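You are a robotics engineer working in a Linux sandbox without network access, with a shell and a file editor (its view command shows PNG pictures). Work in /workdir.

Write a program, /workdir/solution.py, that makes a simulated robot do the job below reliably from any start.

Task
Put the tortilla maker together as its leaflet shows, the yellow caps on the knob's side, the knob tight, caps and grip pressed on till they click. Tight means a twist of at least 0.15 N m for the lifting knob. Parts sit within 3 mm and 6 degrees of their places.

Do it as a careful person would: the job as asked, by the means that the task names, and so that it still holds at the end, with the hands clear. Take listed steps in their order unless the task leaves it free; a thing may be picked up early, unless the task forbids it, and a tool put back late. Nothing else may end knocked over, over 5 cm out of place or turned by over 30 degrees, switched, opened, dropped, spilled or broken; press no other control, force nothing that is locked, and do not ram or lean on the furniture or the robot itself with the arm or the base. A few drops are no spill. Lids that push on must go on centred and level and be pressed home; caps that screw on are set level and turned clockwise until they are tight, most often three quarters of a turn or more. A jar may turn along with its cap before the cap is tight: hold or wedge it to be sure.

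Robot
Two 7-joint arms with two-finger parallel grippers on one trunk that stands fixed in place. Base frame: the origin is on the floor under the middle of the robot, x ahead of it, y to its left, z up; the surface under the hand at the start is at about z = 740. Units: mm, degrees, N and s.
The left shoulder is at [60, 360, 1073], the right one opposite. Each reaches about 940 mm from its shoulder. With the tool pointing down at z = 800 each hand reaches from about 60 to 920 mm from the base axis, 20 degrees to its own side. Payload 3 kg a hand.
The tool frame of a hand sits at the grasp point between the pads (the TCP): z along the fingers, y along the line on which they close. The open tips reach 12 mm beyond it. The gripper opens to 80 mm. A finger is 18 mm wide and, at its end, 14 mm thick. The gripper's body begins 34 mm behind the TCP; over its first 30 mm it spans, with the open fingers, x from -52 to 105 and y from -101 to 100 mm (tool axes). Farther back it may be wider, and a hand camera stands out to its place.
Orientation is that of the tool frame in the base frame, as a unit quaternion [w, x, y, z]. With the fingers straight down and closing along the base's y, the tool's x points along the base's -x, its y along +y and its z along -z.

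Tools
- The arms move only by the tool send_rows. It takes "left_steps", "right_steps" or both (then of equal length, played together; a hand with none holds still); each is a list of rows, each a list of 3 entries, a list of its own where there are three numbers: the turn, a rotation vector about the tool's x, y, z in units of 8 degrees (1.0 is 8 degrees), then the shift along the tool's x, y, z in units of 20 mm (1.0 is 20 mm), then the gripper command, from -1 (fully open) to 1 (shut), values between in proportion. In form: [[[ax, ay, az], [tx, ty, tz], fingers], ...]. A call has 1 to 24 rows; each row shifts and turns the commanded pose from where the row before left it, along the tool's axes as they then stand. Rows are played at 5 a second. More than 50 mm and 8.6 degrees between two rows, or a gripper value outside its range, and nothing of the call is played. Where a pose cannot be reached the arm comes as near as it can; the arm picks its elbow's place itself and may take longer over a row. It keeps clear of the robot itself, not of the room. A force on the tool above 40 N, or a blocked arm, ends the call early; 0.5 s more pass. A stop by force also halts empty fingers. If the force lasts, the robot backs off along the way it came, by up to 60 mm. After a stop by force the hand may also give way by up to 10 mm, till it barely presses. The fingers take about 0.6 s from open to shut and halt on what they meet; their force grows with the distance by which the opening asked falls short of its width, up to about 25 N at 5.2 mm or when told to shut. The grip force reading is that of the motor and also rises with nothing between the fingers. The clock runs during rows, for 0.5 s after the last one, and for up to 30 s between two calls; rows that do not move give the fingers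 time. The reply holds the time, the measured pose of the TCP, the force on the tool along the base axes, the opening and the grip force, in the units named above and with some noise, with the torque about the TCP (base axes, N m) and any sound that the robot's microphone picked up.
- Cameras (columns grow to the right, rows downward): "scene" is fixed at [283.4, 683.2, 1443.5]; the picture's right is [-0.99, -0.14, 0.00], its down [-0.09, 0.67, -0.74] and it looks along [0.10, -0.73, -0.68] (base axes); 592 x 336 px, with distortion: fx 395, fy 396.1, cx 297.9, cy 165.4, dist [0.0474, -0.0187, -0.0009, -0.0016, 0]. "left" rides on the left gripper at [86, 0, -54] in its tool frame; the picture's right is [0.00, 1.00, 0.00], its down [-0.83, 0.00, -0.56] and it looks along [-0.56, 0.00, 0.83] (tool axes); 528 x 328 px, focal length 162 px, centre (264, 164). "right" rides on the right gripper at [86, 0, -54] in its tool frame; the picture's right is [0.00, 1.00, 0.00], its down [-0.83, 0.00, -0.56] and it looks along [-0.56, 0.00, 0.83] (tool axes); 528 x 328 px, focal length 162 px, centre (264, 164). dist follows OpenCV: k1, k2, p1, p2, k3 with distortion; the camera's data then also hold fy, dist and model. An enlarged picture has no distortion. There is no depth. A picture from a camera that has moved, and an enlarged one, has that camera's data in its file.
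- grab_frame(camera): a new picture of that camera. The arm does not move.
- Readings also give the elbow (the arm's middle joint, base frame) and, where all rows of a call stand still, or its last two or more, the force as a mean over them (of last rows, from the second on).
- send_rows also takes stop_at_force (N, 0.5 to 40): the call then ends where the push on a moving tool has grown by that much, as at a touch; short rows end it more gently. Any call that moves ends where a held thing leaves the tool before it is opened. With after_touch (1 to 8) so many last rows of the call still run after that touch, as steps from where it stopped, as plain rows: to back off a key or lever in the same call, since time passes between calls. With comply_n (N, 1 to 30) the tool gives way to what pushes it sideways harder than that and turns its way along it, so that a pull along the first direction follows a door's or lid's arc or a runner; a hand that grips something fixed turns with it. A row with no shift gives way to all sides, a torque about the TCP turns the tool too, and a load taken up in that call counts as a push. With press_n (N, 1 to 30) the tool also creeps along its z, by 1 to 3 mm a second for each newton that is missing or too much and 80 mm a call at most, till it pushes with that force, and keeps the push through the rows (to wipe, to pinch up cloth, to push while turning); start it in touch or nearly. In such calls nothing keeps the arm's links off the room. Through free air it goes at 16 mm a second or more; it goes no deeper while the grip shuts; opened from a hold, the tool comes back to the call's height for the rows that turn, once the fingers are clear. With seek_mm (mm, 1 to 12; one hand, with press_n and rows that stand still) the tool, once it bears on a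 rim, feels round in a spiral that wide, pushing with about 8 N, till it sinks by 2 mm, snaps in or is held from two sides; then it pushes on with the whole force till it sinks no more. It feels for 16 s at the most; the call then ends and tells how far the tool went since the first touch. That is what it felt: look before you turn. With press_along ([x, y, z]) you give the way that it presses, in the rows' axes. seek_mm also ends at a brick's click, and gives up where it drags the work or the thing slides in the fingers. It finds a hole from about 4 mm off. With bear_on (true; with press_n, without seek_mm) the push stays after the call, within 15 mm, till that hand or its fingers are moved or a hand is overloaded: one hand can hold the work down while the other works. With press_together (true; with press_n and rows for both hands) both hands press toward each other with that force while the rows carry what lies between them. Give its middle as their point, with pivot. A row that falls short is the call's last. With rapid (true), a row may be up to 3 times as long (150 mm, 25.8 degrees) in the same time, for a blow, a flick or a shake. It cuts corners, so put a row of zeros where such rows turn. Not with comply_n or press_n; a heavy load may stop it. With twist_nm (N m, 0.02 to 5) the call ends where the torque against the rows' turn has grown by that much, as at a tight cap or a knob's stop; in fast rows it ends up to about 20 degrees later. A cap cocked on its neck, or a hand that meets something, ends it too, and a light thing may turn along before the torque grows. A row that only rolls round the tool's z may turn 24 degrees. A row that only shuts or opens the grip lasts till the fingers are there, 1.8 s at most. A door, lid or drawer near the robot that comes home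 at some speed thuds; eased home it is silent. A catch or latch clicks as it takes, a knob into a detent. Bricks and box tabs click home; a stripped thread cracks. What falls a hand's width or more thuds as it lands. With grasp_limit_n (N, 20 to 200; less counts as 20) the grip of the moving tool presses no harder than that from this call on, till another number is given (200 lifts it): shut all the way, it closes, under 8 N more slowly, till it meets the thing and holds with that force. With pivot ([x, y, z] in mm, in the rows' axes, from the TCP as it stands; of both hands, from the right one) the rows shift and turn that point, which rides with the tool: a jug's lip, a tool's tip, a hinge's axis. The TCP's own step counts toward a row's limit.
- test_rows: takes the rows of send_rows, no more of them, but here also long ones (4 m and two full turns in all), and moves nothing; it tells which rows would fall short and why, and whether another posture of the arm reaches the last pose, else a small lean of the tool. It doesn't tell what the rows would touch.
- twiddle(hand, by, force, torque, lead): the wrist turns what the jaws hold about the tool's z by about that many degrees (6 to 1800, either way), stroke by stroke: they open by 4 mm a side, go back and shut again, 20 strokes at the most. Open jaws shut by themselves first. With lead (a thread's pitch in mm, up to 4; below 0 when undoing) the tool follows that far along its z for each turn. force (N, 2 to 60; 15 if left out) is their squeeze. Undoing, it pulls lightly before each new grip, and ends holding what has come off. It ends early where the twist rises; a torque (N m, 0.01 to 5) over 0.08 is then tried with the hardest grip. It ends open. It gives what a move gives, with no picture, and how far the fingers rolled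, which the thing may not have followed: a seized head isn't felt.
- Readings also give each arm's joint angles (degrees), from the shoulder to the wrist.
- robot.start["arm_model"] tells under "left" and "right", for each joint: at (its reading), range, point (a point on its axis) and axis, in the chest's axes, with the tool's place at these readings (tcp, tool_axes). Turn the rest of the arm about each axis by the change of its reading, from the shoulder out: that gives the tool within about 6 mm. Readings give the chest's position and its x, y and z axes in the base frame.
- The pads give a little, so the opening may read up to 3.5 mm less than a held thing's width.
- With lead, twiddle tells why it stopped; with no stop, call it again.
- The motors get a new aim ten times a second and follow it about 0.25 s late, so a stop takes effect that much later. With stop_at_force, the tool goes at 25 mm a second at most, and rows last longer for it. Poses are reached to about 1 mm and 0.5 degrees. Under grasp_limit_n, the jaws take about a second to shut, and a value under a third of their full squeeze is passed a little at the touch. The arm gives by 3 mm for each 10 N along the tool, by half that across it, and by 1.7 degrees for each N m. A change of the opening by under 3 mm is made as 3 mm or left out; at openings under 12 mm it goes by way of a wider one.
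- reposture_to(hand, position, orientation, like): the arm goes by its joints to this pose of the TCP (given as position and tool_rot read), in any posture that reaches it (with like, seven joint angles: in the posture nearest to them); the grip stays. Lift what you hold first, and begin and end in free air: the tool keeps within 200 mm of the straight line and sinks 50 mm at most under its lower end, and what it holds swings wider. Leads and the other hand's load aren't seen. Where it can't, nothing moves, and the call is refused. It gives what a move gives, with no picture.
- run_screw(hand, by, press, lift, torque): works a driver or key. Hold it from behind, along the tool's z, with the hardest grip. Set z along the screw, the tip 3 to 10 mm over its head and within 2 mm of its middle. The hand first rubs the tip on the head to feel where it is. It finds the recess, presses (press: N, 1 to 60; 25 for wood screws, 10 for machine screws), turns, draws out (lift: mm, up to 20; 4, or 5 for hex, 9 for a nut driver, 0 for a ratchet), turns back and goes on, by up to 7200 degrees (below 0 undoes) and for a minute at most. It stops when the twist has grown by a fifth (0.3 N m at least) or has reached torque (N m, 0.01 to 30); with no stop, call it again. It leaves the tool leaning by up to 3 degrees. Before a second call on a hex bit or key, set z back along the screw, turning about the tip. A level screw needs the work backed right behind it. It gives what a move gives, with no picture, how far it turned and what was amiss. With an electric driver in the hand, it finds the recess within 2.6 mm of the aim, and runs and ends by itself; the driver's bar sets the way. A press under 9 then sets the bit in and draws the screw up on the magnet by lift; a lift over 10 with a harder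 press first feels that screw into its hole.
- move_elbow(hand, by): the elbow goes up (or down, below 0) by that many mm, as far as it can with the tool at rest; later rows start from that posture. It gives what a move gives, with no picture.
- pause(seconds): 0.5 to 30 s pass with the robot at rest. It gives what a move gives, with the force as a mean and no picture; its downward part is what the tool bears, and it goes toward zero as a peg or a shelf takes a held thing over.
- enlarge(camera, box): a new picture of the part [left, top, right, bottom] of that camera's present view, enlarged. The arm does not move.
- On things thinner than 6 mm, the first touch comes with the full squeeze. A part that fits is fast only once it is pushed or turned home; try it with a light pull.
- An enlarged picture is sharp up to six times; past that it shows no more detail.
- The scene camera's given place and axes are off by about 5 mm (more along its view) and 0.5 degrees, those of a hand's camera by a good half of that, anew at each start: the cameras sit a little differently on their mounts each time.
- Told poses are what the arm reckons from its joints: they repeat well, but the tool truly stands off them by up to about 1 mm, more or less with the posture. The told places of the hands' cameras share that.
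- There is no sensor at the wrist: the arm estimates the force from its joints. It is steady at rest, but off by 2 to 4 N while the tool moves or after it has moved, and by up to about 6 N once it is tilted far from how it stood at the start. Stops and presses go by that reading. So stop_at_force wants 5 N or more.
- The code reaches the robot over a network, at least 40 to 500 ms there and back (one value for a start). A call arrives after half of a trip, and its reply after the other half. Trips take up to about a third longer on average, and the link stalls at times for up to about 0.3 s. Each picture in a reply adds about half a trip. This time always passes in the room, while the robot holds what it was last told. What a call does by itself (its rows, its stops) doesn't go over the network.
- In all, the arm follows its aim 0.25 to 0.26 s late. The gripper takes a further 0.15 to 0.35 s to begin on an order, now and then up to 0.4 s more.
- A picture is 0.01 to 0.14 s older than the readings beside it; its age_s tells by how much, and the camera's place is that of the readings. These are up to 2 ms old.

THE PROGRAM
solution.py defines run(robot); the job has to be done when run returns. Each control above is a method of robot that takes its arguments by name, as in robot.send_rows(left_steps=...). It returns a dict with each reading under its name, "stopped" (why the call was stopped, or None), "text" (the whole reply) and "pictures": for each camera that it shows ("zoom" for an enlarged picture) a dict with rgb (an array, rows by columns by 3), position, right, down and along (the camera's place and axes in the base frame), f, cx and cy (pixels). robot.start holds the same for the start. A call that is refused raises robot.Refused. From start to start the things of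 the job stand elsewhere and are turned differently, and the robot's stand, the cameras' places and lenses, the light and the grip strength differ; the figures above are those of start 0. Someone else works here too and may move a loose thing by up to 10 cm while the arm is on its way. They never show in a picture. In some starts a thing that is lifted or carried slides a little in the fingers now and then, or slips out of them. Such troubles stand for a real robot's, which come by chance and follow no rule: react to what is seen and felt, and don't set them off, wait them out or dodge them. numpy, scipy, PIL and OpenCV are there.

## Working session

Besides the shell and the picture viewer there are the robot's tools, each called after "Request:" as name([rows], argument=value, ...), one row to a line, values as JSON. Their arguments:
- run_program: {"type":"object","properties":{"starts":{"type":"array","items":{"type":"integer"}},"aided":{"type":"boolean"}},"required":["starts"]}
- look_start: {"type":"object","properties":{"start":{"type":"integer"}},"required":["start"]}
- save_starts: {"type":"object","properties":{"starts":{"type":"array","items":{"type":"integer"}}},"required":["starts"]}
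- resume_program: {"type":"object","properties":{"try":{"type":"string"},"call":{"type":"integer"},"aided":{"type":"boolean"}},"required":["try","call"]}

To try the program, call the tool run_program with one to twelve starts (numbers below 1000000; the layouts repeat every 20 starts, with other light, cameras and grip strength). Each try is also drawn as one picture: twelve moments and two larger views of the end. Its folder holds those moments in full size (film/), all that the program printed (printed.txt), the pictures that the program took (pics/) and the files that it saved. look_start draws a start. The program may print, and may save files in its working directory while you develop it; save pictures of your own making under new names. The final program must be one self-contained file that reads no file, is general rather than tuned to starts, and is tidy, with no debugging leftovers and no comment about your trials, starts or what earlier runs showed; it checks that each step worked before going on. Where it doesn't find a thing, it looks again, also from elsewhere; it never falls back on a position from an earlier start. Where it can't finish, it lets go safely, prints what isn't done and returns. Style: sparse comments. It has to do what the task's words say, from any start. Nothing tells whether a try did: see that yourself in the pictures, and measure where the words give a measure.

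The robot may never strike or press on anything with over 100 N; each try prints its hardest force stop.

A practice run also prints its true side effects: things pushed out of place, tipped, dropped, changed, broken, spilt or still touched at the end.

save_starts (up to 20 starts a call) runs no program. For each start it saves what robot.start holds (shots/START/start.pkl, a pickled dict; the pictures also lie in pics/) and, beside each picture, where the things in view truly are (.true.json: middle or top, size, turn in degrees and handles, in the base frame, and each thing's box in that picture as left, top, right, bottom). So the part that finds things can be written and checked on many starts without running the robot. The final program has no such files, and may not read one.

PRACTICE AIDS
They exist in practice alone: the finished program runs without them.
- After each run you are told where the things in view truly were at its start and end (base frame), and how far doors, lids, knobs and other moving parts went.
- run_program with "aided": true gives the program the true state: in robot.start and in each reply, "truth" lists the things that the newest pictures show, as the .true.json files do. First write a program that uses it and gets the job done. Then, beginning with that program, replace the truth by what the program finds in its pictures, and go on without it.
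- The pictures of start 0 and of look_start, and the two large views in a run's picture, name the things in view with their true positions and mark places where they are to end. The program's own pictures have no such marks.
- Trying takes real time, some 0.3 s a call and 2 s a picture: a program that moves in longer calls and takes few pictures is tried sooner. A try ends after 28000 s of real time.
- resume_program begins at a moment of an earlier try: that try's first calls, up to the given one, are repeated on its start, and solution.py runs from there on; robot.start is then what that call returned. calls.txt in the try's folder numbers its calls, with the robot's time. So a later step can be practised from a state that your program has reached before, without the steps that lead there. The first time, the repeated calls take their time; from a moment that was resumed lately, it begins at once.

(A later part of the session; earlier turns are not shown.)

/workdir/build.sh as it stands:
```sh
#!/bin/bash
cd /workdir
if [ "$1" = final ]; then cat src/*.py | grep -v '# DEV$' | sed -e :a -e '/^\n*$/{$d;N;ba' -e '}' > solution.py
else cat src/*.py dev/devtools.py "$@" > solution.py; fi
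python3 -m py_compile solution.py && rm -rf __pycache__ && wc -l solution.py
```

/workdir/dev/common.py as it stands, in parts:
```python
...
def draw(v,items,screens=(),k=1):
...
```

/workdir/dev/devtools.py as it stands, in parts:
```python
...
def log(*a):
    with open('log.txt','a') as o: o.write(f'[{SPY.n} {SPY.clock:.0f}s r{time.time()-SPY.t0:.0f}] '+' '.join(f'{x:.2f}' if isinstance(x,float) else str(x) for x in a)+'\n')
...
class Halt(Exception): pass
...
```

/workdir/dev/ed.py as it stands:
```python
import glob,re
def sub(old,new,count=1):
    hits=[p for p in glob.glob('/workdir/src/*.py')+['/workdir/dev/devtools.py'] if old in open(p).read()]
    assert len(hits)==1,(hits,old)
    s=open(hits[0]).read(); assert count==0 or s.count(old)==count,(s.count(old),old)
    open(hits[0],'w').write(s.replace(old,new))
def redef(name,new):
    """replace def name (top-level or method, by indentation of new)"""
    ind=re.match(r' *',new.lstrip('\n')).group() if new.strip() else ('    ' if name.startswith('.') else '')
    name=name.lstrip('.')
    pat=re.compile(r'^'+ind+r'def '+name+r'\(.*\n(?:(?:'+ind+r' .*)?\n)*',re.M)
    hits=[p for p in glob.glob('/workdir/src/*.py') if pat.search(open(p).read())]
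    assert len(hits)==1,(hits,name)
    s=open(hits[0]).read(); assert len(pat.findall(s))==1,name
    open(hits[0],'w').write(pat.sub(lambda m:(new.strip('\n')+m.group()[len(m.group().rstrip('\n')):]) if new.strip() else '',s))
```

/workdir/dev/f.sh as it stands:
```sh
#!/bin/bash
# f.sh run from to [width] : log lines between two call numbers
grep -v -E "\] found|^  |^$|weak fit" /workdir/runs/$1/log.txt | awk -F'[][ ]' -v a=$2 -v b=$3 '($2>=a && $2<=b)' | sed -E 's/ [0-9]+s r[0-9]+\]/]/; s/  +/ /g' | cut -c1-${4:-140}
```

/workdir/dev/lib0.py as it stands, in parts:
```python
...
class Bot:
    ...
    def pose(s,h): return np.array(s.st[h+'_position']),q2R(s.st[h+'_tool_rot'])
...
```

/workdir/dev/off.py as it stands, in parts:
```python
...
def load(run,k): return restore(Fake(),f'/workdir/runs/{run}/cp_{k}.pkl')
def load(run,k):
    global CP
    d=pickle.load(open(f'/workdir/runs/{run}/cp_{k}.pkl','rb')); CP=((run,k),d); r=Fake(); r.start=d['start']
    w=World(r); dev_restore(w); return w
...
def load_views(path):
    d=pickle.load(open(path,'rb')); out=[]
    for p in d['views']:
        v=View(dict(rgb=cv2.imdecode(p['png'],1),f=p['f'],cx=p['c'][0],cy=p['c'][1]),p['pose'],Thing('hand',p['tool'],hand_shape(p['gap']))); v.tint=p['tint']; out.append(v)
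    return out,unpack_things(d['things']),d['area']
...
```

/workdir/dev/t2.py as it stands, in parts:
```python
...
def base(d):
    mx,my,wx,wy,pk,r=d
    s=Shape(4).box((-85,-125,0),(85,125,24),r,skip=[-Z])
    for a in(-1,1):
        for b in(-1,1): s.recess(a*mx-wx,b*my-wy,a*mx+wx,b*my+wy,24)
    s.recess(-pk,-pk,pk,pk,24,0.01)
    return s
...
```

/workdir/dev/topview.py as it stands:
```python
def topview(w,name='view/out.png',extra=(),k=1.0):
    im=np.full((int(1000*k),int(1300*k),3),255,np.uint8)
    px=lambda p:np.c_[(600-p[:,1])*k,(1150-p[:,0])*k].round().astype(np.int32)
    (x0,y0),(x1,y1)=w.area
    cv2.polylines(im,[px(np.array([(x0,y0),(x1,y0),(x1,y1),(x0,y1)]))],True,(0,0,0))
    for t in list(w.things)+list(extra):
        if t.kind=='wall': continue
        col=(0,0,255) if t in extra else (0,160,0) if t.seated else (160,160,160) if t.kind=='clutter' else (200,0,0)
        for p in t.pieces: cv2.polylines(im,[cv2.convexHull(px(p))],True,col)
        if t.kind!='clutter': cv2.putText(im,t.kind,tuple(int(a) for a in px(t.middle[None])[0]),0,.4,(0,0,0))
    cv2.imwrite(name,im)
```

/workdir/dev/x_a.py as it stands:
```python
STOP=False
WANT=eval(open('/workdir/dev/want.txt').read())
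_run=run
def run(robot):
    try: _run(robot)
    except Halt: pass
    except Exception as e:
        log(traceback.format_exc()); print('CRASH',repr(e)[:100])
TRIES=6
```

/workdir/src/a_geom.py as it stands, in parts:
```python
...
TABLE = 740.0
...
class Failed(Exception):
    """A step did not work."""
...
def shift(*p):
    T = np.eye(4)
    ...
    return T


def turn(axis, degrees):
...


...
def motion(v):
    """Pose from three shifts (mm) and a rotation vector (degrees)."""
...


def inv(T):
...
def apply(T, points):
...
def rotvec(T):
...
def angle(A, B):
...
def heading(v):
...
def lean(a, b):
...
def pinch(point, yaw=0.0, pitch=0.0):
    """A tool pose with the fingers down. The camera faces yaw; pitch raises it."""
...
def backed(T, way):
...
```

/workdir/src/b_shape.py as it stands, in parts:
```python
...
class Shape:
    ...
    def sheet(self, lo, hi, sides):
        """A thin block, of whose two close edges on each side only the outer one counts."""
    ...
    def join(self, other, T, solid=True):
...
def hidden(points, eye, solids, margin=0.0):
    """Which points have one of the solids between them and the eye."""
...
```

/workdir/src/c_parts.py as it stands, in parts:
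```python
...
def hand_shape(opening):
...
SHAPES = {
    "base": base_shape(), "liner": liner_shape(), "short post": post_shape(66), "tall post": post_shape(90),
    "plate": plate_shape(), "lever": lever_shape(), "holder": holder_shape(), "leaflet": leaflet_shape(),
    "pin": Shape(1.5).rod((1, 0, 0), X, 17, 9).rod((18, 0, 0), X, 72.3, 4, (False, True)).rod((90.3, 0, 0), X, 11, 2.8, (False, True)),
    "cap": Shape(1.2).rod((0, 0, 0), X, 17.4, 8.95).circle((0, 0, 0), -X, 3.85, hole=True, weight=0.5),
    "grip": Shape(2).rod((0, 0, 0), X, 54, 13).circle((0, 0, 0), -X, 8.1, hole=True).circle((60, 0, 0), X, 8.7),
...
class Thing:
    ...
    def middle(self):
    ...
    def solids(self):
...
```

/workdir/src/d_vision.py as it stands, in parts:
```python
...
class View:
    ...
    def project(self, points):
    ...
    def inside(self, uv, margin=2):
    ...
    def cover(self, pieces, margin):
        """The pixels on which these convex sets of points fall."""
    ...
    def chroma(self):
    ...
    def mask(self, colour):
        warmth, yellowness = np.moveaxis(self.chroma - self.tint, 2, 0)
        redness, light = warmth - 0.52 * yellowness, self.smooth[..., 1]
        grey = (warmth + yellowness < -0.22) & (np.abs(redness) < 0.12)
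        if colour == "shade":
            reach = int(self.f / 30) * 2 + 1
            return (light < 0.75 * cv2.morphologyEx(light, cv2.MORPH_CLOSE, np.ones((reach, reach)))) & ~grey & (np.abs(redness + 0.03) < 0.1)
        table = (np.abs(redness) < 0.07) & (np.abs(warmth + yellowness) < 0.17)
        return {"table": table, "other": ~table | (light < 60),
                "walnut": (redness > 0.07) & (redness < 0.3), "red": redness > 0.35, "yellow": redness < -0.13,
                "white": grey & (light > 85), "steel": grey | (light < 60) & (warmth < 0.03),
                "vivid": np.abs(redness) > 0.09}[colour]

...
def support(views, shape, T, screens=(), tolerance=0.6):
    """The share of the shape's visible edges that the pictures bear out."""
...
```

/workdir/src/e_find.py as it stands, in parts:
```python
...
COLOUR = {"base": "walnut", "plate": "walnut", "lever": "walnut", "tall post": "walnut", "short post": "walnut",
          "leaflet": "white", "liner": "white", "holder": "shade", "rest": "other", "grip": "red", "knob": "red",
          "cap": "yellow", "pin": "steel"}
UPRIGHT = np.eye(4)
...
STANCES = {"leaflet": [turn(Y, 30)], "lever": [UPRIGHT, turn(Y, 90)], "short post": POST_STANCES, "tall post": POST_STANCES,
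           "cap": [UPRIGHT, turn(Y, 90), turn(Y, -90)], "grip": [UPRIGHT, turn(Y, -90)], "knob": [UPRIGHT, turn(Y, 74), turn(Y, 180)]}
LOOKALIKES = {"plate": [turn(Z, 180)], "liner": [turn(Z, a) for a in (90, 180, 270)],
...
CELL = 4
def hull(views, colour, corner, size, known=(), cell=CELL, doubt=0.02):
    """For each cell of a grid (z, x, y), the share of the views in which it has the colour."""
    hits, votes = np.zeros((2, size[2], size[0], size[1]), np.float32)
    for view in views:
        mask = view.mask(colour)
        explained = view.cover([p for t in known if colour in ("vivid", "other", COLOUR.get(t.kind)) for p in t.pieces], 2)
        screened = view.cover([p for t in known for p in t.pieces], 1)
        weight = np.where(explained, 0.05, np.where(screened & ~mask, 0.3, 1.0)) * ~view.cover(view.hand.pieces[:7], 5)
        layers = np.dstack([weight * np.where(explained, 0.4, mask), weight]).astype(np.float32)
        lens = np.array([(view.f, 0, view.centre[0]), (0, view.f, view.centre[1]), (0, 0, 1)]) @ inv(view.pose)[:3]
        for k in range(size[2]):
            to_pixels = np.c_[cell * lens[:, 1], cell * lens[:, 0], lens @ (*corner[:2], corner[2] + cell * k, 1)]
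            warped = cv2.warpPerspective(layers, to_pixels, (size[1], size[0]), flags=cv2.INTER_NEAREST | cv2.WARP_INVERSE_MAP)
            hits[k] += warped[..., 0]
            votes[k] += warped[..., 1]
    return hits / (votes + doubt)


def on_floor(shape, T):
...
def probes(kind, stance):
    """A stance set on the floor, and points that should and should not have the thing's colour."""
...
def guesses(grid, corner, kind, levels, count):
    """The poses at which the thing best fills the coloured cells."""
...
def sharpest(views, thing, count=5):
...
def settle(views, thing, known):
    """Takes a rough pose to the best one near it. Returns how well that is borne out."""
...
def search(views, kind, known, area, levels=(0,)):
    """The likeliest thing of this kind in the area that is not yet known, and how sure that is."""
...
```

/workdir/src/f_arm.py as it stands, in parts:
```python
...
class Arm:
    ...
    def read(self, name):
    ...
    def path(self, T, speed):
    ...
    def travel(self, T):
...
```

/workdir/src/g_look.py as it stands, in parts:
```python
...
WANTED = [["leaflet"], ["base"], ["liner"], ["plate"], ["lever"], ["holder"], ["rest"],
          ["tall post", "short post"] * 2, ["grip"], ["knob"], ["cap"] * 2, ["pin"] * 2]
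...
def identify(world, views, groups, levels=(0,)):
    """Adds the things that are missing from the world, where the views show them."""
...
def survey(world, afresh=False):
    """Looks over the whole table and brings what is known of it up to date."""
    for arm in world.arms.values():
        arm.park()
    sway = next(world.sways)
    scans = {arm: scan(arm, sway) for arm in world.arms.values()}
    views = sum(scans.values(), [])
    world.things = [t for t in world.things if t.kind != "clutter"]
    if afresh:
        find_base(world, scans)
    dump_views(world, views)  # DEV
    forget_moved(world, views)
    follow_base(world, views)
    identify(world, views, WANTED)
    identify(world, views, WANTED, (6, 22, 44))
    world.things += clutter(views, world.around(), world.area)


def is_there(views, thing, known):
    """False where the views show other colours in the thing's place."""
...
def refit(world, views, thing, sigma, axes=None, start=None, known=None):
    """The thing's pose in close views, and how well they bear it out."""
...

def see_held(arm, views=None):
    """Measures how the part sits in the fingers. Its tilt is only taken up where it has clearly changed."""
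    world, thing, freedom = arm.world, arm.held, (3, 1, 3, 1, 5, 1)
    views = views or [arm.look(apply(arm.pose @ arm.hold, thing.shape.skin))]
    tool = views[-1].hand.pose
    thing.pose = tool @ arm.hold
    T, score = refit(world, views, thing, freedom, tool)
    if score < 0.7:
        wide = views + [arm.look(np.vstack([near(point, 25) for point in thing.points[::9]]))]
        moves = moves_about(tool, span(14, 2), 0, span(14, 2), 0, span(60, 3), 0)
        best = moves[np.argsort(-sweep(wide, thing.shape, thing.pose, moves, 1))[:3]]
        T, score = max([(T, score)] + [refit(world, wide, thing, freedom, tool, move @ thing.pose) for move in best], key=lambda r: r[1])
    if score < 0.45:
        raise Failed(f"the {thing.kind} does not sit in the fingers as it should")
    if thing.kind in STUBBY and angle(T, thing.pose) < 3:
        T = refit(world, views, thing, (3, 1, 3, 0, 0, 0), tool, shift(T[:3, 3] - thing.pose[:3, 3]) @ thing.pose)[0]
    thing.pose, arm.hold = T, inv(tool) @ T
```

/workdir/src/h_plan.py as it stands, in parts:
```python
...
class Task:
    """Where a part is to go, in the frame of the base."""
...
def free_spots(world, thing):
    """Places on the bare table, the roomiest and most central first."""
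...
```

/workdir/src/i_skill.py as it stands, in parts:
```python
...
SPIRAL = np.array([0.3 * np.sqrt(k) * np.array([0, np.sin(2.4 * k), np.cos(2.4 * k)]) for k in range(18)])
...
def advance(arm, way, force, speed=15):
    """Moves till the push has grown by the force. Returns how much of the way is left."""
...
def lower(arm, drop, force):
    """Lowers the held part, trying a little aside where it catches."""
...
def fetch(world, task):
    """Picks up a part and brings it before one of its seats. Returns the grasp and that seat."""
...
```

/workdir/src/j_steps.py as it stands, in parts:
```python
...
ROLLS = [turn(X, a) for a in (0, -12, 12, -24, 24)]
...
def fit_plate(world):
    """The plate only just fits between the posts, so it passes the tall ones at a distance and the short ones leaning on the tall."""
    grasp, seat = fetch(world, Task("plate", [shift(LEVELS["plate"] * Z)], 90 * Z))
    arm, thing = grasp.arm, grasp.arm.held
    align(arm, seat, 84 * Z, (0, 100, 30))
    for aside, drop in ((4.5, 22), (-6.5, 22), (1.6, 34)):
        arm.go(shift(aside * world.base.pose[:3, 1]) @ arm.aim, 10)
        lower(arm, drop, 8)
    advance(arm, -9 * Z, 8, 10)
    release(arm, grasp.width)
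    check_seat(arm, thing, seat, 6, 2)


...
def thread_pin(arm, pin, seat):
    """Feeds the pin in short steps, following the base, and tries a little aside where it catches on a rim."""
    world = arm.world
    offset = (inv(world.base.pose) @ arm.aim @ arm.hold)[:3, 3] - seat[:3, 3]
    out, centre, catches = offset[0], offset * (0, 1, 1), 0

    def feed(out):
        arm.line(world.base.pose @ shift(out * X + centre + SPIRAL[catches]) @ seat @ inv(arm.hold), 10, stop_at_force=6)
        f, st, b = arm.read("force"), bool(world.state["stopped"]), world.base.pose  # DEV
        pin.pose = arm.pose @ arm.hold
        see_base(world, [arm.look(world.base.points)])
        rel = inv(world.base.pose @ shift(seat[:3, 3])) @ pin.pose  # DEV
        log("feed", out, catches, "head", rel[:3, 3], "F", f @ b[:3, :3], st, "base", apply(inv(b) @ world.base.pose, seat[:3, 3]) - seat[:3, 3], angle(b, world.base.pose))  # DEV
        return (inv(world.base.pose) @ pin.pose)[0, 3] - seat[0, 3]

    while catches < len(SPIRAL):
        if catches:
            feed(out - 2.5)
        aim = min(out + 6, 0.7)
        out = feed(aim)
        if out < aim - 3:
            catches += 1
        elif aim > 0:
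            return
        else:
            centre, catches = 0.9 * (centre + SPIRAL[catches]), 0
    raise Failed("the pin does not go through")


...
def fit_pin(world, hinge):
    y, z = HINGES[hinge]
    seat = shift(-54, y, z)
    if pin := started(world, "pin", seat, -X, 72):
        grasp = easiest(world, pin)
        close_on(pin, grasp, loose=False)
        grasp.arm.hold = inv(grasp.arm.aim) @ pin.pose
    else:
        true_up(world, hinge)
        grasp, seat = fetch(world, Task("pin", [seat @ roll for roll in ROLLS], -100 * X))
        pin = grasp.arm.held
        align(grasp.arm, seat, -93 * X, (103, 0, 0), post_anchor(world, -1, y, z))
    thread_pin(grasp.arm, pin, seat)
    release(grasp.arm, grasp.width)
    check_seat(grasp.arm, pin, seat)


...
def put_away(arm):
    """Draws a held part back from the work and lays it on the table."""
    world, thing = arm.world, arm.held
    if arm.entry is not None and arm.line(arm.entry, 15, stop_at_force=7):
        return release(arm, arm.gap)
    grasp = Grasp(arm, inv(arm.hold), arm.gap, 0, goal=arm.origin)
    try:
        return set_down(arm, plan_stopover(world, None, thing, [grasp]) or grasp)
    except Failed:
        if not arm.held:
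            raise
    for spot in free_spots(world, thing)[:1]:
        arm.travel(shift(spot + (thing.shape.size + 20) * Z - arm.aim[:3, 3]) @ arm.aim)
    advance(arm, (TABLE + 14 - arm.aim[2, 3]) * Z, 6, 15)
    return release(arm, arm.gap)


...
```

View /workdir/view/out.png

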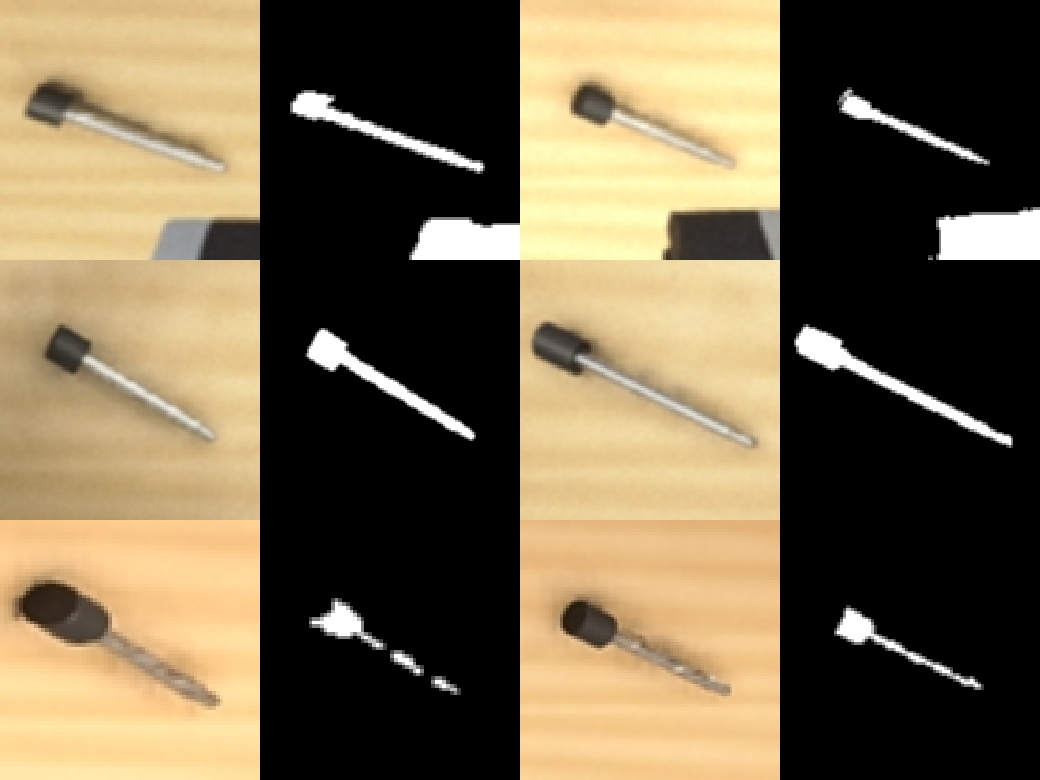

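```bash
cd /workdir && cat > /tmp/t.py <<'E'
exec(open('dev/off.py').read())
views,things,area=load_views('runs/038_start86/views_1145.pkl')
known=[t for t in things if t.kind!='clutter']
def go():
    kind='pin'
    corner = np.r_[area[0], TABLE + CELL / 2]
    grid = hull(views, COLOUR[kind], corner, (np.r_[area[1] - area[0], 52] // CELL).astype(int).tolist(), known)
    for f,T in guesses(grid,corner,kind,(0,),12):
        t=Thing(kind,T); s=settle(views,t,known); print(round(f,2),t.middle.round(),round(s,2),rotvec(t.pose).round())
    print(search(views,kind,known,area)[0].middle)
    P=apply(shift(562,157,747)@turn(Z,-81),[(x,0,0) for x in range(-48,50,8)])
    for z in (0,1,2,3): print(grid[z][tuple(((P[:,:2]-corner[:2])/CELL).round().astype(int).T)])
go()
STANCES['pin']=[turn(Y,4.2)]; probes.cache_clear()
go()
E
python3 /tmp/t.py
```

```text
0.6 [563. 157. 744.] 0.51 [-2.  4. 61.]
0.58 [768.  19. 749.] 0.52 [ -0.  -0. -94.]
0.56 [ 769. -165.  749.] 0.63 [ 0.  0. 95.]
0.55 [ 769. -137.  749.] 0.54 [ 0.  0. 95.]
0.54 [765.  39. 749.] 0.63 [ -0.  -0. -90.]
0.54 [763. 195. 749.] 0.0 [  0.   0. 100.]
0.53 [801. 212. 749.] 0.0 [ 0.  0. 37.]
0.53 [789. 212. 749.] 0.0 [ 0.  0. 68.]
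0.51 [771. -98. 749.] 0.0 [ -0.  -0. -96.]
0.51 [ 813. -223.  749.] 0.27 [  0.   0. -28.]
0.5 [ 775. -207.  749.] 0.05 [  -0.   -0. -158.]
0.5 [817.  30. 749.] 0.0 [  0.   0. -13.]
[ 769.24 -165.4   749.  ]
[0.   0.   0.   0.   0.   0.25 0.62 0.37 0.   0.   0.   0.   0.  ]
[0.   0.   0.   0.   0.   0.37 1.   0.   0.   0.   0.   0.   0.  ]
[0.   0.   0.   0.   0.   0.5  0.87 0.12 0.   0.   0.   0.   0.  ]
[0.   0.   0.   0.   0.12 0.5  0.37 0.25 0.   0.   0.   0.   0.  ]
0.64 [562. 158. 744.] 0.5 [-2.  4. 61.]
0.61 [ 772. -165.  745.] 0.6 [-4.  3. 92.]
0.59 [778.  17. 747.] 0.0 [   4.    3. -101.]
0.54 [785. 184. 747.] 0.0 [-2.  4. 68.]
0.53 [776.   2. 747.] 0.33 [-3.  3. 85.]
0.52 [804.  15. 747.] 0.0 [  2.   4. -44.]
0.51 [764. 190. 747.] 0.0 [-4.  3. 97.]
0.51 [783.  12. 747.] 0.0 [  3.   4. -74.]
0.51 [774.  52. 747.] 0.0 [  4.   3. -96.]
0.51 [804. 214. 747.] 0.0 [-1.  4. 39.]
0.5 [762.  36. 747.] 0.0 [   4.    3. -105.]
0.49 [803. 169. 747.] 0.4 [  2.   4. -60.]
[ 771.52 -164.66  744.77]
[0.   0.   0.   0.   0.   0.25 0.62 0.37 0.   0.   0.   0.   0.  ]
[0.   0.   0.   0.   0.   0.37 1.   0.   0.   0.   0.   0.   0.  ]
[0.   0.   0.   0.   0.   0.5  0.87 0.12 0.   0.   0.   0.   0.  ]
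[0.   0.   0.   0.   0.12 0.5  0.37 0.25 0.   0.   0.   0.   0.  ]
```

```bash
cd /workdir && cat > /tmp/t.py <<'E'
exec(open('dev/off.py').read())
views,things,area=load_views('runs/038_start86/views_1145.pkl')
known=[t for t in things if t.kind!='clutter']
T=shift(562,158,740)@turn(Z,61)@on_floor(SHAPES['pin'],turn(Y,4.2))
t=Thing('pin',T); s=settle(views,t,known); print(s,t.middle,rotvec(t.pose))
ims=[]
for v in sharpest(views,t,6):
    uv=v.project(t.middle); r=int(62*v.f/np.linalg.norm(v.pose[:3,3]-t.middle)); k=6
    im=draw(v,[(t.shape,t.pose)],k=k)[::-1,::-1].copy()
    ims.append(cv2.resize(cv2.getRectSubPix(im,(2*r*k,2*r*k),(float(uv[0]*k),float(uv[1]*k))),(340,340),interpolation=cv2.INTER_AREA))
    print(support([v],t.shape,t.pose,tolerance=0.72), is_there([v],t,known))
sheet(ims,3)
E
python3 /tmp/t.py; grep -n "def rod" -A22 src/b_shape.py
```

```text
0.4987398890200983 [562.5  157.54 743.97] [-2.04  3.94 61.38]
0.40354645585126064 True
0.41171202434254395 True
0.8051497771715125 True
0.47738651424339135 True
0.6082449945252996 True
0.5012997723914482 True
75:    def rod(self, foot, axis, length, radius, rims=(True, True)):
76-        foot = np.array(foot, float)
77-        ends = (foot, foot + axis * length)
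78-        self.line(*ends, 0 * X, 0 * X, radius).line(*ends[::-1], 0 * X, 0 * X, radius)
79-        for end, sign, shown in zip(ends, (-1, 1), rims):
80-            if shown:
81-                self.circle(end, sign * axis, radius)
82-        a = np.arange(12) * np.pi / 6
83-        u = np.roll(axis, 1)
84-        out = np.outer(np.cos(a), u) + np.outer(np.sin(a), np.cross(axis, u))
85-        planes = np.c_[np.vstack([out, axis, -axis]), np.r_[-out @ foot - 0.97 * radius, -axis @ ends[1], axis @ foot]]
86-        rings = [foot + axis * s + radius * out for s in np.linspace(0, length, int(length / 9) + 2)]
87-        return self.solid(planes, np.vstack(rings))
88-
89-    def join(self, other, T, solid=True):
90-        vectors = [other.edges[:, k:k + 3] @ T[:3, :3].T for k in (3, 6, 9)]
91-        self.edges = np.vstack([self.edges, np.hstack([apply(T, other.edges[:, :3]), *vectors, other.edges[:, 12:]])])
92-        for planes, points in zip(other.placed(T), other.pieces) if solid else ():
93-            self.solid(planes, apply(T, points))
94-        return self
95-
96-    def placed(self, T):
97-        back = inv(T)
```

View /workdir/view/out.png

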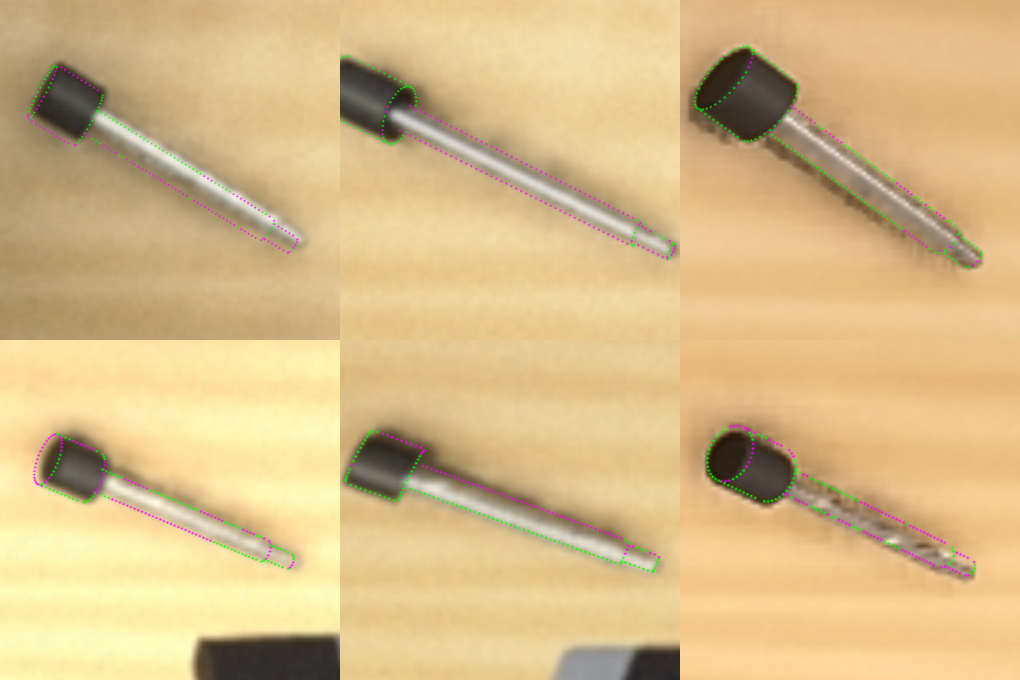

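```bash
cd /workdir && cat > /tmp/e.py <<'E'
from ed import *
sub('''        explained = view.cover([p for t in known if colour in ("vivid", "other", COLOUR.get(t.kind)) for p in t.pieces], 2)
''','''        like = [t for t in known if colour in ("vivid", "other", COLOUR.get(t.kind)) or (colour, COLOUR.get(t.kind)) == ("steel", "white")]
        explained = view.cover([p for t in like for p in t.pieces], 2)
''')
sub('''"grip": [UPRIGHT, turn(Y, -90)], "knob": [UPRIGHT, turn(Y, 74), turn(Y, 180)]}''','''"grip": [UPRIGHT, turn(Y, -90)], "knob": [UPRIGHT, turn(Y, 74), turn(Y, 180)],
           "pin": [turn(Y, 4.2)]}''')
E
PYTHONPATH=dev python3 /tmp/e.py; cat > /tmp/t.py <<'E'
exec(open('dev/off.py').read())
views,things,area=load_views('runs/038_start86/views_1041.pkl')
print([(t.kind,t.middle.round(),rotvec(t.pose).round()) for t in things if t.kind in('pin',)])
for n in (1145,1202,1259,1316):
    views,things,area=load_views(f'runs/038_start86/views_{n}.pkl')
    known=[t for t in things if t.kind!='clutter' and (t.kind!='pin' or t.seated)]
    t,s=search(views,'pin',known,area); print(t.middle,s)
    t2,s=search(views,'pin',known+[t],area,(0,6,22,44)); print('  next',t2 and t2.middle,s)
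    o=[]
    for v in sharpest(views,t,8):
        uv=v.project(apply(t.pose,[(9,0,0)]))[0]
        if v.inside(uv):
            u,w=uv.round().astype(int); c=v.chroma[w,u]-v.tint; o.append((int(v.smooth[w,u,1]),int(np.percentile(v.smooth[...,1],80)),round(float(c[0]),2),round(float(c[0]-.52*c[1]),2),int(v.mask('steel')[w,u])))
    print(o)
E
python3 /tmp/t.py; dev/f.sh 038_start86 975 1095 150 | grep -v "feed\|route" | head -20
```

```text
[('pin', array([406., -65., 796.]), array([-0.,  0., 93.])), ('pin', array([561., 153., 748.]), array([ 0.,  0., 60.]))]
[562.46 157.56 743.97] 0.5438827822658109
  next [814.49 188.18 752.86] 0.3307834050836081
[(54, 199, -0.1, 0.03, 1), (98, 207, -0.12, 0.01, 1), (67, 190, -0.1, 0.03, 1), (98, 238, -0.1, 0.03, 1), (66, 200, -0.1, 0.03, 1), (60, 198, -0.08, 0.05, 1), (45, 200, -0.03, 0.05, 1), (41, 217, 0.04, 0.08, 0)]
[562.42 157.13 744.68] 0.6080352905876031
  next [833.69 214.52 762.42] 0.35612730877410814
[(87, 216, -0.12, 0.02, 1), (58, 191, -0.1, 0.03, 1), (75, 222, -0.09, 0.05, 1), (65, 200, -0.08, 0.04, 1), (36, 199, 0.05, 0.07, 0)]
[562.41 157.06 744.18] 0.5713622741401195
  next [843.51 216.64 768.86] 0.3500163285660424
[(60, 201, -0.12, -0.02, 1), (91, 207, -0.13, 0.0, 1), (89, 220, -0.11, 0.02, 1), (67, 208, -0.09, 0.04, 1), (88, 225, -0.1, 0.02, 1), (62, 197, -0.09, 0.03, 1), (43, 192, -0.03, 0.03, 1), (35, 193, 0.06, 0.08, 0)]
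[562.3  157.23 743.91] 0.509638876193944
  next [828.   218.   749.92] 0.45599303243529693
[(57, 198, -0.13, -0.03, 1), (92, 208, -0.12, 0.01, 1), (68, 204, -0.1, 0.02, 1), (78, 217, -0.08, 0.04, 1), (86, 225, -0.09, 0.03, 1), (56, 192, -0.08, 0.04, 1), (44, 190, -0.03, 0.06, 1), (39, 208, 0.02, 0.04, 1)]
[975] FAILED Failed('the pin does not go through') 
[975] CHECKPOINT f975
[987] advance [-0. -0. -7.5] moved [-0.1 0. -8. ] left -0.50 [ 0.6 0.9 -2.3] False
[1041] follow_base 0.51 1.08 0.11
[1045] true_up lever 1.00 [ 3.51 -0.09 0. ] [ 3.29 -0.09 0. ]
[1045] take lever right [492.73 -53.15 819.38] 6.13 [-127.28 127.28 0. ]
[1049] advance [ -0. -0. -25.] moved [ -0.5 -0.1 -25.5] left -0.50 [-0.6 -0.6 -0.6] False
[1050] closed 30.00 33.7 [-0.7 -0.7 -0.6]
[1062] true_up lever 0.92 [-0.57 0.88 0. ] [-0.59 0.88 0. ]
[1062] take lever right [492.2 -57.38 819.38] 6.13 [-127.28 127.28 0. ]
[1065] advance [ -0. -0. -25.] moved [ -0.2 0.2 -25.3] left -0.30 [ 0. -0.4 -0.2] False
[1066] closed 30.00 34.1 [ 0.3 -0.4 -0.1]
[1074] true_up lever 0.95 [-1.41 0.59 0. ] [0.43 0.58 0. ]
[1074] take lever right [492.23 -57.18 819.38] 6.13 [-127.28 127.28 0. ]
[1077] advance [ -0. -0. -25.] moved [ 0.1 0.3 -25.2] left -0.20 [-0.1 0.4 -2.2] False
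[1078] closed 30.00 33.8 [ 0.3 1. -2.4]
[1088] true_up lever 0.94 [-0.94 -0.22 0. ] [ 0.03 -0.22 0. ]
[1088] take pin right [561.46 153.03 747.96] 5.26 [ 0. 180. 0.]
[1092] gone ['pin']
[1092] FAILED Failed('something has been moved') 
```

```bash
cd /workdir && cat > /tmp/t.py <<'E'
exec(open('dev/off.py').read())
for run in ('038_start86','038_start88','038_start63','038_start75'):
    w=load(run,13)
    for arm in w.arms.values():
        o=[]
        for p in (-10,0,10):
            for way in (3,5.5,8):
                tool=backed(pinch((7,0,0),0,p),way)
                xs=np.arange(20,102)
                h=hidden(apply(inv(tool),np.outer(xs,X)),arm.mount[:3,3],hand_shape(18).solids[:7])
                o.append(f'{p}/{way}:{xs[~h].max()}')
        print(run,arm.side,arm.mount[:3,3].round(1),' '.join(o))
E
python3 /tmp/t.py; grep -n "take pin" runs/038_start86/log.txt | head -3; ls runs/038_start86 | grep "fit_0[6-9].*pin" | head -20 | tr '\n' ' '
```

```text
038_start86 left [ 86.    1.  -50.2] -10/3:101 -10/5.5:101 -10/8:101 0/3:101 0/5.5:101 0/8:101 10/3:84 10/5.5:90 10/8:96
038_start86 right [ 84.   -1.7 -51.8] -10/3:101 -10/5.5:101 -10/8:101 0/3:101 0/5.5:101 0/8:101 10/3:77 10/5.5:82 10/8:88
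038_start88 left [ 90.1   0.3 -57.5] -10/3:101 -10/5.5:101 -10/8:101 0/3:97 0/5.5:101 0/8:101 10/3:67 10/5.5:72 10/8:77
038_start88 right [ 86.6  -3.2 -56.3] -10/3:101 -10/5.5:101 -10/8:101 0/3:97 0/5.5:101 0/8:101 10/3:67 10/5.5:72 10/8:77
038_start63 left [ 88.4   0.5 -51.9] -10/3:101 -10/5.5:101 -10/8:101 0/3:101 0/5.5:101 0/8:101 10/3:80 10/5.5:86 10/8:92
038_start63 right [ 87.1   0.1 -55.3] -10/3:101 -10/5.5:101 -10/8:101 0/3:101 0/5.5:101 0/8:101 10/3:70 10/5.5:75 10/8:80
038_start75 left [ 87.4  -1.  -54.4] -10/3:101 -10/5.5:101 -10/8:101 0/3:101 0/5.5:101 0/8:101 10/3:72 10/5.5:77 10/8:83
038_start75 right [ 86.4   0.9 -55.2] -10/3:101 -10/5.5:101 -10/8:101 0/3:101 0/5.5:101 0/8:101 10/3:69 10/5.5:74 10/8:79
147:[485 681s r1065] take pin right [ 410.64 -297.98  754.5 ] 6.79 [  0. 180.   0.]
218:[802 1111s r1746] take pin right [ 450.55 -300.7   754.5 ] 7.23 [  -0. -170.   -0.]
359:[1088 1446s r2380] take pin right [561.46 153.03 747.96] 5.26 [  0. 180.   0.]
fit_0808_150_pin.jpg fit_0814_151_pin.jpg fit_0820_152_pin.jpg fit_0825_155_pin.jpg fit_0830_158_pin.jpg fit_0985_233_pin.jpg 
```

```bash
cd /workdir && cat > /tmp/e.py <<'E'
from ed import *
sub('(light < 60) & (warmth < 0.03)','(light < 60) & (warmth < 0.08)')
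sub('''def see_held(arm, views=None):''','''def hides_tip(arm, hold):
    """Whether the hand hides the tip of a pin from its own camera."""
    return hidden(apply(hold, [(101, 0, 0)]), arm.mount[:3, 3], hand_shape(18).solids[:7])[0]


def see_held(arm, views=None):''')
sub('''    thing.pose, arm.hold = T, inv(tool) @ T
''','''    if thing.kind == "pin" and hides_tip(arm, arm.hold):
        log("blind", score, refit(world, views, thing, (1, 1, 3, 0, 0, 1), tool)[1], angle(T, thing.pose))  # DEV
        T = max((T, score - 0.08), refit(world, views, thing, (1, 1, 3, 0, 0, 1), tool), key=lambda r: r[1])[0]
    thing.pose, arm.hold = T, inv(tool) @ T
''')
sub('''    while catches < len(SPIRAL):
        if catches:
            feed(out - 2.5)
        aim = min(out + 6, 0.7)
        out = feed(aim)
        if out < aim - 3:
            catches += 1
        elif aim > 0:
            return
        else:
            centre, catches = 0.9 * (centre + SPIRAL[catches]), 0
    raise Failed("the pin does not go through")
''','''    while catches < (len(SPIRAL) if out < -14 else 5):
        if catches:
            feed(out - 2.5)
        aim, hold = min(out + 6, 0.7), arm.hold
        out = feed(aim)
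        if arm.held and -64 < out < -58:
            see_held(arm)
            log("midway", angle(arm.hold, hold), (arm.hold - hold)[:3, 3])  # DEV
            if angle(arm.hold, hold) > 15:
                raise Failed("the pin has missed the hole")
            arm.hold = hold
        if out < aim - 3:
            catches += 1
        elif aim > 0:
            return
        else:
            centre, catches = 0.9 * (centre + SPIRAL[catches]), 0
    if out < -45:  # farther in, it is let go to find its own line
        raise Failed("the pin does not go through")
''')
sub('''        grasp, seat = fetch(world, Task("pin", [seat @ roll for roll in ROLLS], -100 * X))
''','''        unseen = lambda grasp, goal: 5 * hides_tip(grasp.arm, inv(grasp.tool))
        grasp, seat = fetch(world, Task("pin", [seat @ roll for roll in ROLLS], -100 * X, extra=unseen))
''')
E
PYTHONPATH=dev python3 /tmp/e.py; for r in 037_start67 038_start87 038_start70; do a=$(grep "CHECKPOINT 8" runs/$r/log.txt | tr -d '[' | cut -d' ' -f1); echo $r $a; dev/f.sh $r $a $((a+75)) 150 | grep "align\|advance\|FAIL" | sed 's/advance//; s/moved//' | tail -n +2 | head -16; done
```

```text
037_start67 336
[355] align plate daim [ 0.56 0.62 -6.02] 0.23 hold [ 2.66 -0.01 36.95] base [635.76 -81.55 738.96] [ -0.08 -0.1 -81.96]
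[360] align plate daim [ 0.36 0.24 -0.46] 0.32 hold [ 2.7 0. 36.76] base [635.96 -81.25 738.71] [ -0.04 -0.09 -81.77]
[363]  [ -0. -0. -22.]  [ 0.8 0.6 -21.9] left 0.10 [-1. -1.2 -3.6] False
[365]  [ -0. -0. -22.]  [ 0. -0.4 -21.5] left 0.50 [-0.5 0.1 -3.5] False
[367]  [ -0. -0. -34.]  [ -1.4 -0.7 -23. ] left 11.00 [-3.2 -0.6 -0.2] True
[367] FAILED Failed('the plate does not go between the posts') 
[379]  [-0. -0. -7.5]  [ 0.4 -0.2 -7. ] left 0.50 [-1.2 -1.1 -0.9] False
038_start87 260
[279] align plate daim [ 2.24 0.76 -6.89] 0.71 hold [ 2.97 0.17 37.35] base [635.7 -81.57 738.53] [ -0.04 -0.03 -80.84]
[284] align plate daim [ 0.34 0.21 -0.21] 0.19 hold [ 3.01 0.05 37.25] base [635.96 -81.44 738.43] [ -0.03 -0.02 -80.76]
[287]  [ -0. -0. -22.]  [ 0. 0.2 -21.9] left 0.10 [-1.4 1.1 -5.5] False
[289]  [ -0. -0. -22.]  [ 0.5 -0.2 -22.6] left -0.60 [ 0.8 -0.8 -4.4] False
[291]  [ -0. -0. -34.]  [ -0.4 -0.6 -16.5] left 17.50 [ 0.7 -1.9 -4.7] True
[293]  [ -0. -0. -17.5]  [-0.5 -0.5 -1.9] left 15.60 [-1.6 -0.2 -3.8] True
[295]  [ -0. -0. -15.6]  [-1.1 -0.6 -7.3] left 8.30 [-1.8 -1.8 -1.9] True
[297]  [-0. -0. -8.3]  [-0.1 0.1 -0.2] left 8.10 [-5. -2.3 -0.4] True
[299]  [-0. -0. -8.1]  [-0.4 -0.7 -0.7] left 7.40 [-5.5 -0.8 -1.9] True
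[301]  [-0. -0. -7.39]  [-0.1 0. -0.2] left 7.19 [-2.8 -3. -1.6] True
[303]  [-0. -0. -7.19]  [-0.3 -0.9 -0.8] left 6.39 [-2.9 0. -4. ] True
[305]  [-0. -0. -6.36]  [-0.1 -1. -0.1] left 6.26 [-2. 0.1 -4.4] True
[307]  [-0. -0. -6.24]  [0.1 0.4 0. ] left 6.24 [-3.6 -1.1 -3.7] True
[309]  [-0. -0. -6.25]  [-0.2 0.1 0. ] left 6.25 [-0.6 -0.5 -5. ] True
[311]  [-0. -0. -6.26]  [-0.3 -0.5 -0.2] left 6.06 [-0.3 -0.1 -4.9] True
[313]  [-0. -0. -6.04]  [ 0. -0.3 -0.5] left 5.54 [-2.7 -2.1 -4.6] True
038_start70 249
[267] align plate daim [-0.26 0.43 -5.67] 0.33 hold [-1.93 0.21 36.45] base [ 529.07 -170.36 739.66] [ -0.22 -0.23 -94.01]
[272] align plate daim [ 0.35 -0.43 -0.37] 0.24 hold [-1.93 0.24 36.37] base [ 529.43 -170.3 739.38] [ -0.06 -0.08 -94.02]
[275]  [ -0. -0. -22.]  [ 0.1 -0.5 -22. ] left 0.00 [ 0. -1.5 -4.3] False
[277]  [ -0. -0. -22.]  [ 0.7 -0.4 -21.7] left 0.30 [ 0.5 -0.3 -3.9] False
[279]  [ -0. -0. -34.]  [ -0.7 -0.3 -23.7] left 10.30 [-1.9 -0.3 -4. ] True
[281]  [ -0. -0. -10.3]  [ 0. 0.1 -0.4] left 9.90 [-4.9 -0.8 -1.4] True
[283]  [-0. -0. -9.9]  [-0.5 -0.1 -0.6] left 9.30 [-1.6 -0.4 -3.4] True
[285]  [-0. -0. -9.3]  [ 0.2 0.4 -0.3] left 9.00 [-5.3 -0.1 -2.2] True
[287]  [-0. -0. -9.]  [-0.6 0. -0.7] left 8.30 [-2.3 0. -3.1] True
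[289]  [-0. -0. -8.3]  [ 0. 0.2 -0.5] left 7.80 [-4.5 -0.8 -1.8] True
[291]  [-0. -0. -7.8]  [ 0.1 -0.3 -0.6] left 7.20 [-6.7 -0.4 -0.9] True
[293]  [-0. -0. -7.2]  [-0.4 0.1 -0.5] left 6.70 [-2.4 -0.3 -2.7] True
[295]  [-0. -0. -6.69]  [-0.1 0.3 -0.3] left 6.39 [-5.3 0. -1.4] True
[297]  [-0. -0. -6.4]  [-0.2 -0.2 -1.1] left 5.30 [-5.8 0.8 -0.7] True
[299]  [-0. -0. -5.29]  [-0.4 -0.1 -0.4] left 4.89 [-5.2 -1.8 0.2] True
[301]  [-0. -0. -4.88]  [ 0. 0. -0.3] left 4.58 [-5.7 0.2 -2.3] True
```

```bash
cd /workdir && cat > /tmp/t.py <<'E'
import re,glob,pickle,numpy as np,os
exec(open('dev/off.py').read())
num=lambda s:[float(x) for x in re.findall(r'-?\d+\.?\d*(?:e-?\d+)?',s)]
for d in sorted(glob.glob('runs/03[678]_*')):
    if not os.path.exists(d+'/cp_8.pkl'): continue
    try: b=[p for k,p,s,_ in pickle.load(open(d+'/cp_8.pkl','rb'))['things'] if k=='base'][0]
    except Exception as e: continue
    L=open(d+'/log.txt').read().split('CHECKPOINT 8')[1].split('CHECKPOINT 9')[0].split('\n')
    o=[];al=None;arm=None
    for l in L:
        if m:=re.search(r'take plate (\w+) \[.*?\] [\d.]+ (\[.*\])',l): arm=m.group(1)[0]; rv=num(m.group(2)); t=motion(np.r_[0,0,0,rv]); pit=f'cam{"+y" if t[1,0]>0 else "-y"} p{lean(t[:3,2],-Z):.0f}'
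        if m:=re.search(r'align plate .* base (\[.*?\]) (\[.*?\])',l): al=(np.array(num(m.group(1))),num(m.group(2))[2])
        if (m:=re.search(r'advance \[.*-34\.\] moved (\[.*?\]) left (\S+)',l)) and al:
            o.append(f"{arm} {pit} dyaw {al[1]-heading(b[:3,0]):5.2f} d {((al[0]-b[:3,3])@b[:3,:3]).round(1)} left {m.group(2)}"); al=None
        if m:=re.search(r'check plate (\S+) (\[.*?\]) (\[.*?\])',l): o.append(f'chk {np.array(num(m.group(2))[:2]).round(1)} {num(m.group(3))[2]}')
    print(d[7:8],d[14:],' | '.join(o)[:170])
E
python3 /tmp/t.py
```

```text
6 43 l cam+y p0 dyaw  0.13 d [0.  0.  0.4] left -0.50 | chk [-0.2 -0.4] -0.11
6 50 r cam+y p0 dyaw  0.02 d [-0.1 -0.2 -0.1] left 0.50 | chk [0.2 0.2] 0.26
6 53 r cam+y p0 dyaw -0.13 d [-0.4  0.   0.1] left 0.40 | chk [-0.1  0.4] 0.08
6 54 r cam+y p0 dyaw  0.04 d [ 0.9 -0.   0.4] left -0.70 | chk [1.2 0.4] 0.28
6 55 l cam+y p0 dyaw  0.23 d [-0.1  0.3 -0.5] left 0.30 | chk [-1.1  0.4] 0.24
6 56 l cam+y p0 dyaw  0.13 d [-0.4 -0.  -0.3] left -0.50 | chk [-0.2  0.7] 0.01
6 57 l cam+y p0 dyaw  0.11 d [ 0.5 -0.3 -0.3] left -0.60 | chk [-0.7 -0.2] -0.13
6 58 l cam+y p0 dyaw  0.08 d [ 0.4  0.3 -0.2] left -0.30 | chk [ 0.1 -1.3] 0.09
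6 59 l cam+y p0 dyaw  0.09 d [-1.1 -0.6 -0.3] left -0.40 | chk [-0.1  0.2] -0.15
7 60 l cam+y p0 dyaw  0.08 d [-0.1 -0.  -0.3] left 0.00 | chk [-0.6  0.7] 0.01
7 61 l cam+y p0 dyaw  0.05 d [ 0.   0.2 -0.2] left 0.80 | chk [0.  0.2] -0.03
7 62 l cam+y p0 dyaw -0.08 d [0.6 0.1 0.2] left -0.50 | chk [0.1 0. ] -0.05
7 65 l cam+y p0 dyaw  0.08 d [ 0.1 -0.  -0.4] left -0.20 | chk [ 0.2 -0.2] -0.14
7 67 l cam-y p0 dyaw  0.41 d [-0.6  1.2  0. ] left 11.00 | l cam-y p0 dyaw  0.20 d [-0.3  0.7  0.2] left 10.60 | l cam-y p0 dyaw  0.46 d [-0.6  1.   0.1] left 10.20 | l cam-y 
7 68 l cam+y p10 dyaw  0.21 d [-0.3  0.2  0.3] left 0.00 | chk [ 0.8 -0.9] 0.28
7 71 l cam+y p0 dyaw -0.04 d [ 0.2  0.  -0.2] left 0.40 | chk [0.2 0.5] 0.35
7 72 l cam+y p0 dyaw  0.01 d [ 0.5  0.1 -0.4] left -0.20 | chk [-0.5  0.4] -0.08
7 77 l cam+y p0 dyaw  0.02 d [0.6 0.  0.2] left -0.20 | chk [0.3 1.1] 0.11
8 63 l cam+y p0 dyaw  0.05 d [-0.1  0.9 -0.2] left 0.00 | chk [0.4 0.6] 0.07
8 64 l cam+y p0 dyaw  0.12 d [-0.1 -1.2 -1.8] left -0.10 | chk [-0.7  0.6] 0.34
8 69 l cam+y p0 dyaw  0.20 d [-0.7 -0.4  0.2] left 0.10 | chk [-0.1 -2.2] 0.16
8 70 r cam+y p0 dyaw -0.12 d [-0.   0.4  0.1] left 10.30 | r cam-y p0 dyaw  0.45 d [-0.8  2.3  0.1] left 9.10 | chk [-0.9 -1.2] 0.02
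8 75 l cam+y p0 dyaw -0.21 d [-0.2  0.3  0.3] left 16.30 | chk [-1.8  0.3] 0.06
8 80 l cam+y p0 dyaw -0.02 d [0.3 0.3 0.1] left 0.30 | chk [0.3 0.8] 0.12
8 86 l cam+y p0 dyaw  0.09 d [ 0.8 -0.6  0.4] left -0.30 | chk [ 1.7 -0.7] 0.16
8 87 l cam-y p0 dyaw  0.61 d [-0.8  1.7 -0.8] left 17.50
8 88 l cam+y p10 dyaw -0.04 d [-0.5  0.1 -0.3] left 0.50 | chk [-0.3 -0.4] -0.28
8 97 l cam+y p0 dyaw  0.17 d [-1.   0.2  0.2] left -0.10 | chk [-0.6  1.4] -0.13
```

```bash
cd /workdir && cat > /tmp/e.py <<'E'
from ed import *
sub('''    for aside, drop in ((4.5, 22), (-6.5, 22), (1.6, 34)):
        arm.go(shift(aside * world.base.pose[:3, 1]) @ arm.aim, 10)
        lower(arm, drop, 8)
    advance(arm, -9 * Z, 8, 10)
''','''    for aside, drop in ((4.5, 22), (-6.5, 22), (1.6, 16)):
        arm.go(shift(aside * world.base.pose[:3, 1]) @ arm.aim, 10)
        lower(arm, drop, 8)
    lower(arm, 18, 15)
    advance(arm, -9 * Z, 10, 10)
''')
sub('''    except Failed:
        if not arm.held:
            raise
    for spot in free_spots(world, thing)[:1]:
        arm.travel(shift(spot + (thing.shape.size + 20) * Z - arm.aim[:3, 3]) @ arm.aim)
    advance(arm, (TABLE + 14 - arm.aim[2, 3]) * Z, 6, 15)
''','''    except Failed:
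        log("put_away", traceback.format_exc())  # DEV
        if not arm.held:
            raise
    spot = (free_spots(world, thing) + [apply(arm.origin, thing.shape.middle)])[0]
    arm.travel(shift(*(spot - arm.aim[:3, 3])[:2], TABLE + min(thing.shape.size + 20, 150) - arm.aim[2, 3]) @ arm.aim)
    advance(arm, (TABLE + 14 - arm.aim[2, 3]) * Z, 6, 15)
''')
sub("identify(world, views, WANTED, (6, 22, 44))","identify(world, views, WANTED, (6, 22, 44, 64))")
E
PYTHONPATH=dev python3 /tmp/e.py; grep -n "CHECKPOINT 8" runs/038_start87/log.txt; echo "[('038_start87',8)]" > dev/want.txt; ./build.sh dev/x_a.py; cat > dev/x_b.py <<'E'
exec(open('/workdir/dev/x_a.py').read())
_cp=checkpoint
def checkpoint(world,name):
    _cp(world,name)
    if name==END: raise Halt()
E
sed -i 's/^exec(open.*//' dev/x_b.py; echo "END=9" > /tmp/end.py; ./build.sh dev/x_a.py dev/x_b.py /tmp/end.py; sed -n '255,262p' runs/038_start87/calls.txt | cut -c1-100
```

```text
82:[260 372s r640] CHECKPOINT 8
2333 solution.py
2339 solution.py
255 368.7 s send_rows
256 370.0 s send_rows
257 371.2 s send_rows
258 372.1 s send_rows
259 372.3 s enlarge
260 372.6 s enlarge
261 374.9 s send_rows
262 378.0 s reposture_to
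```

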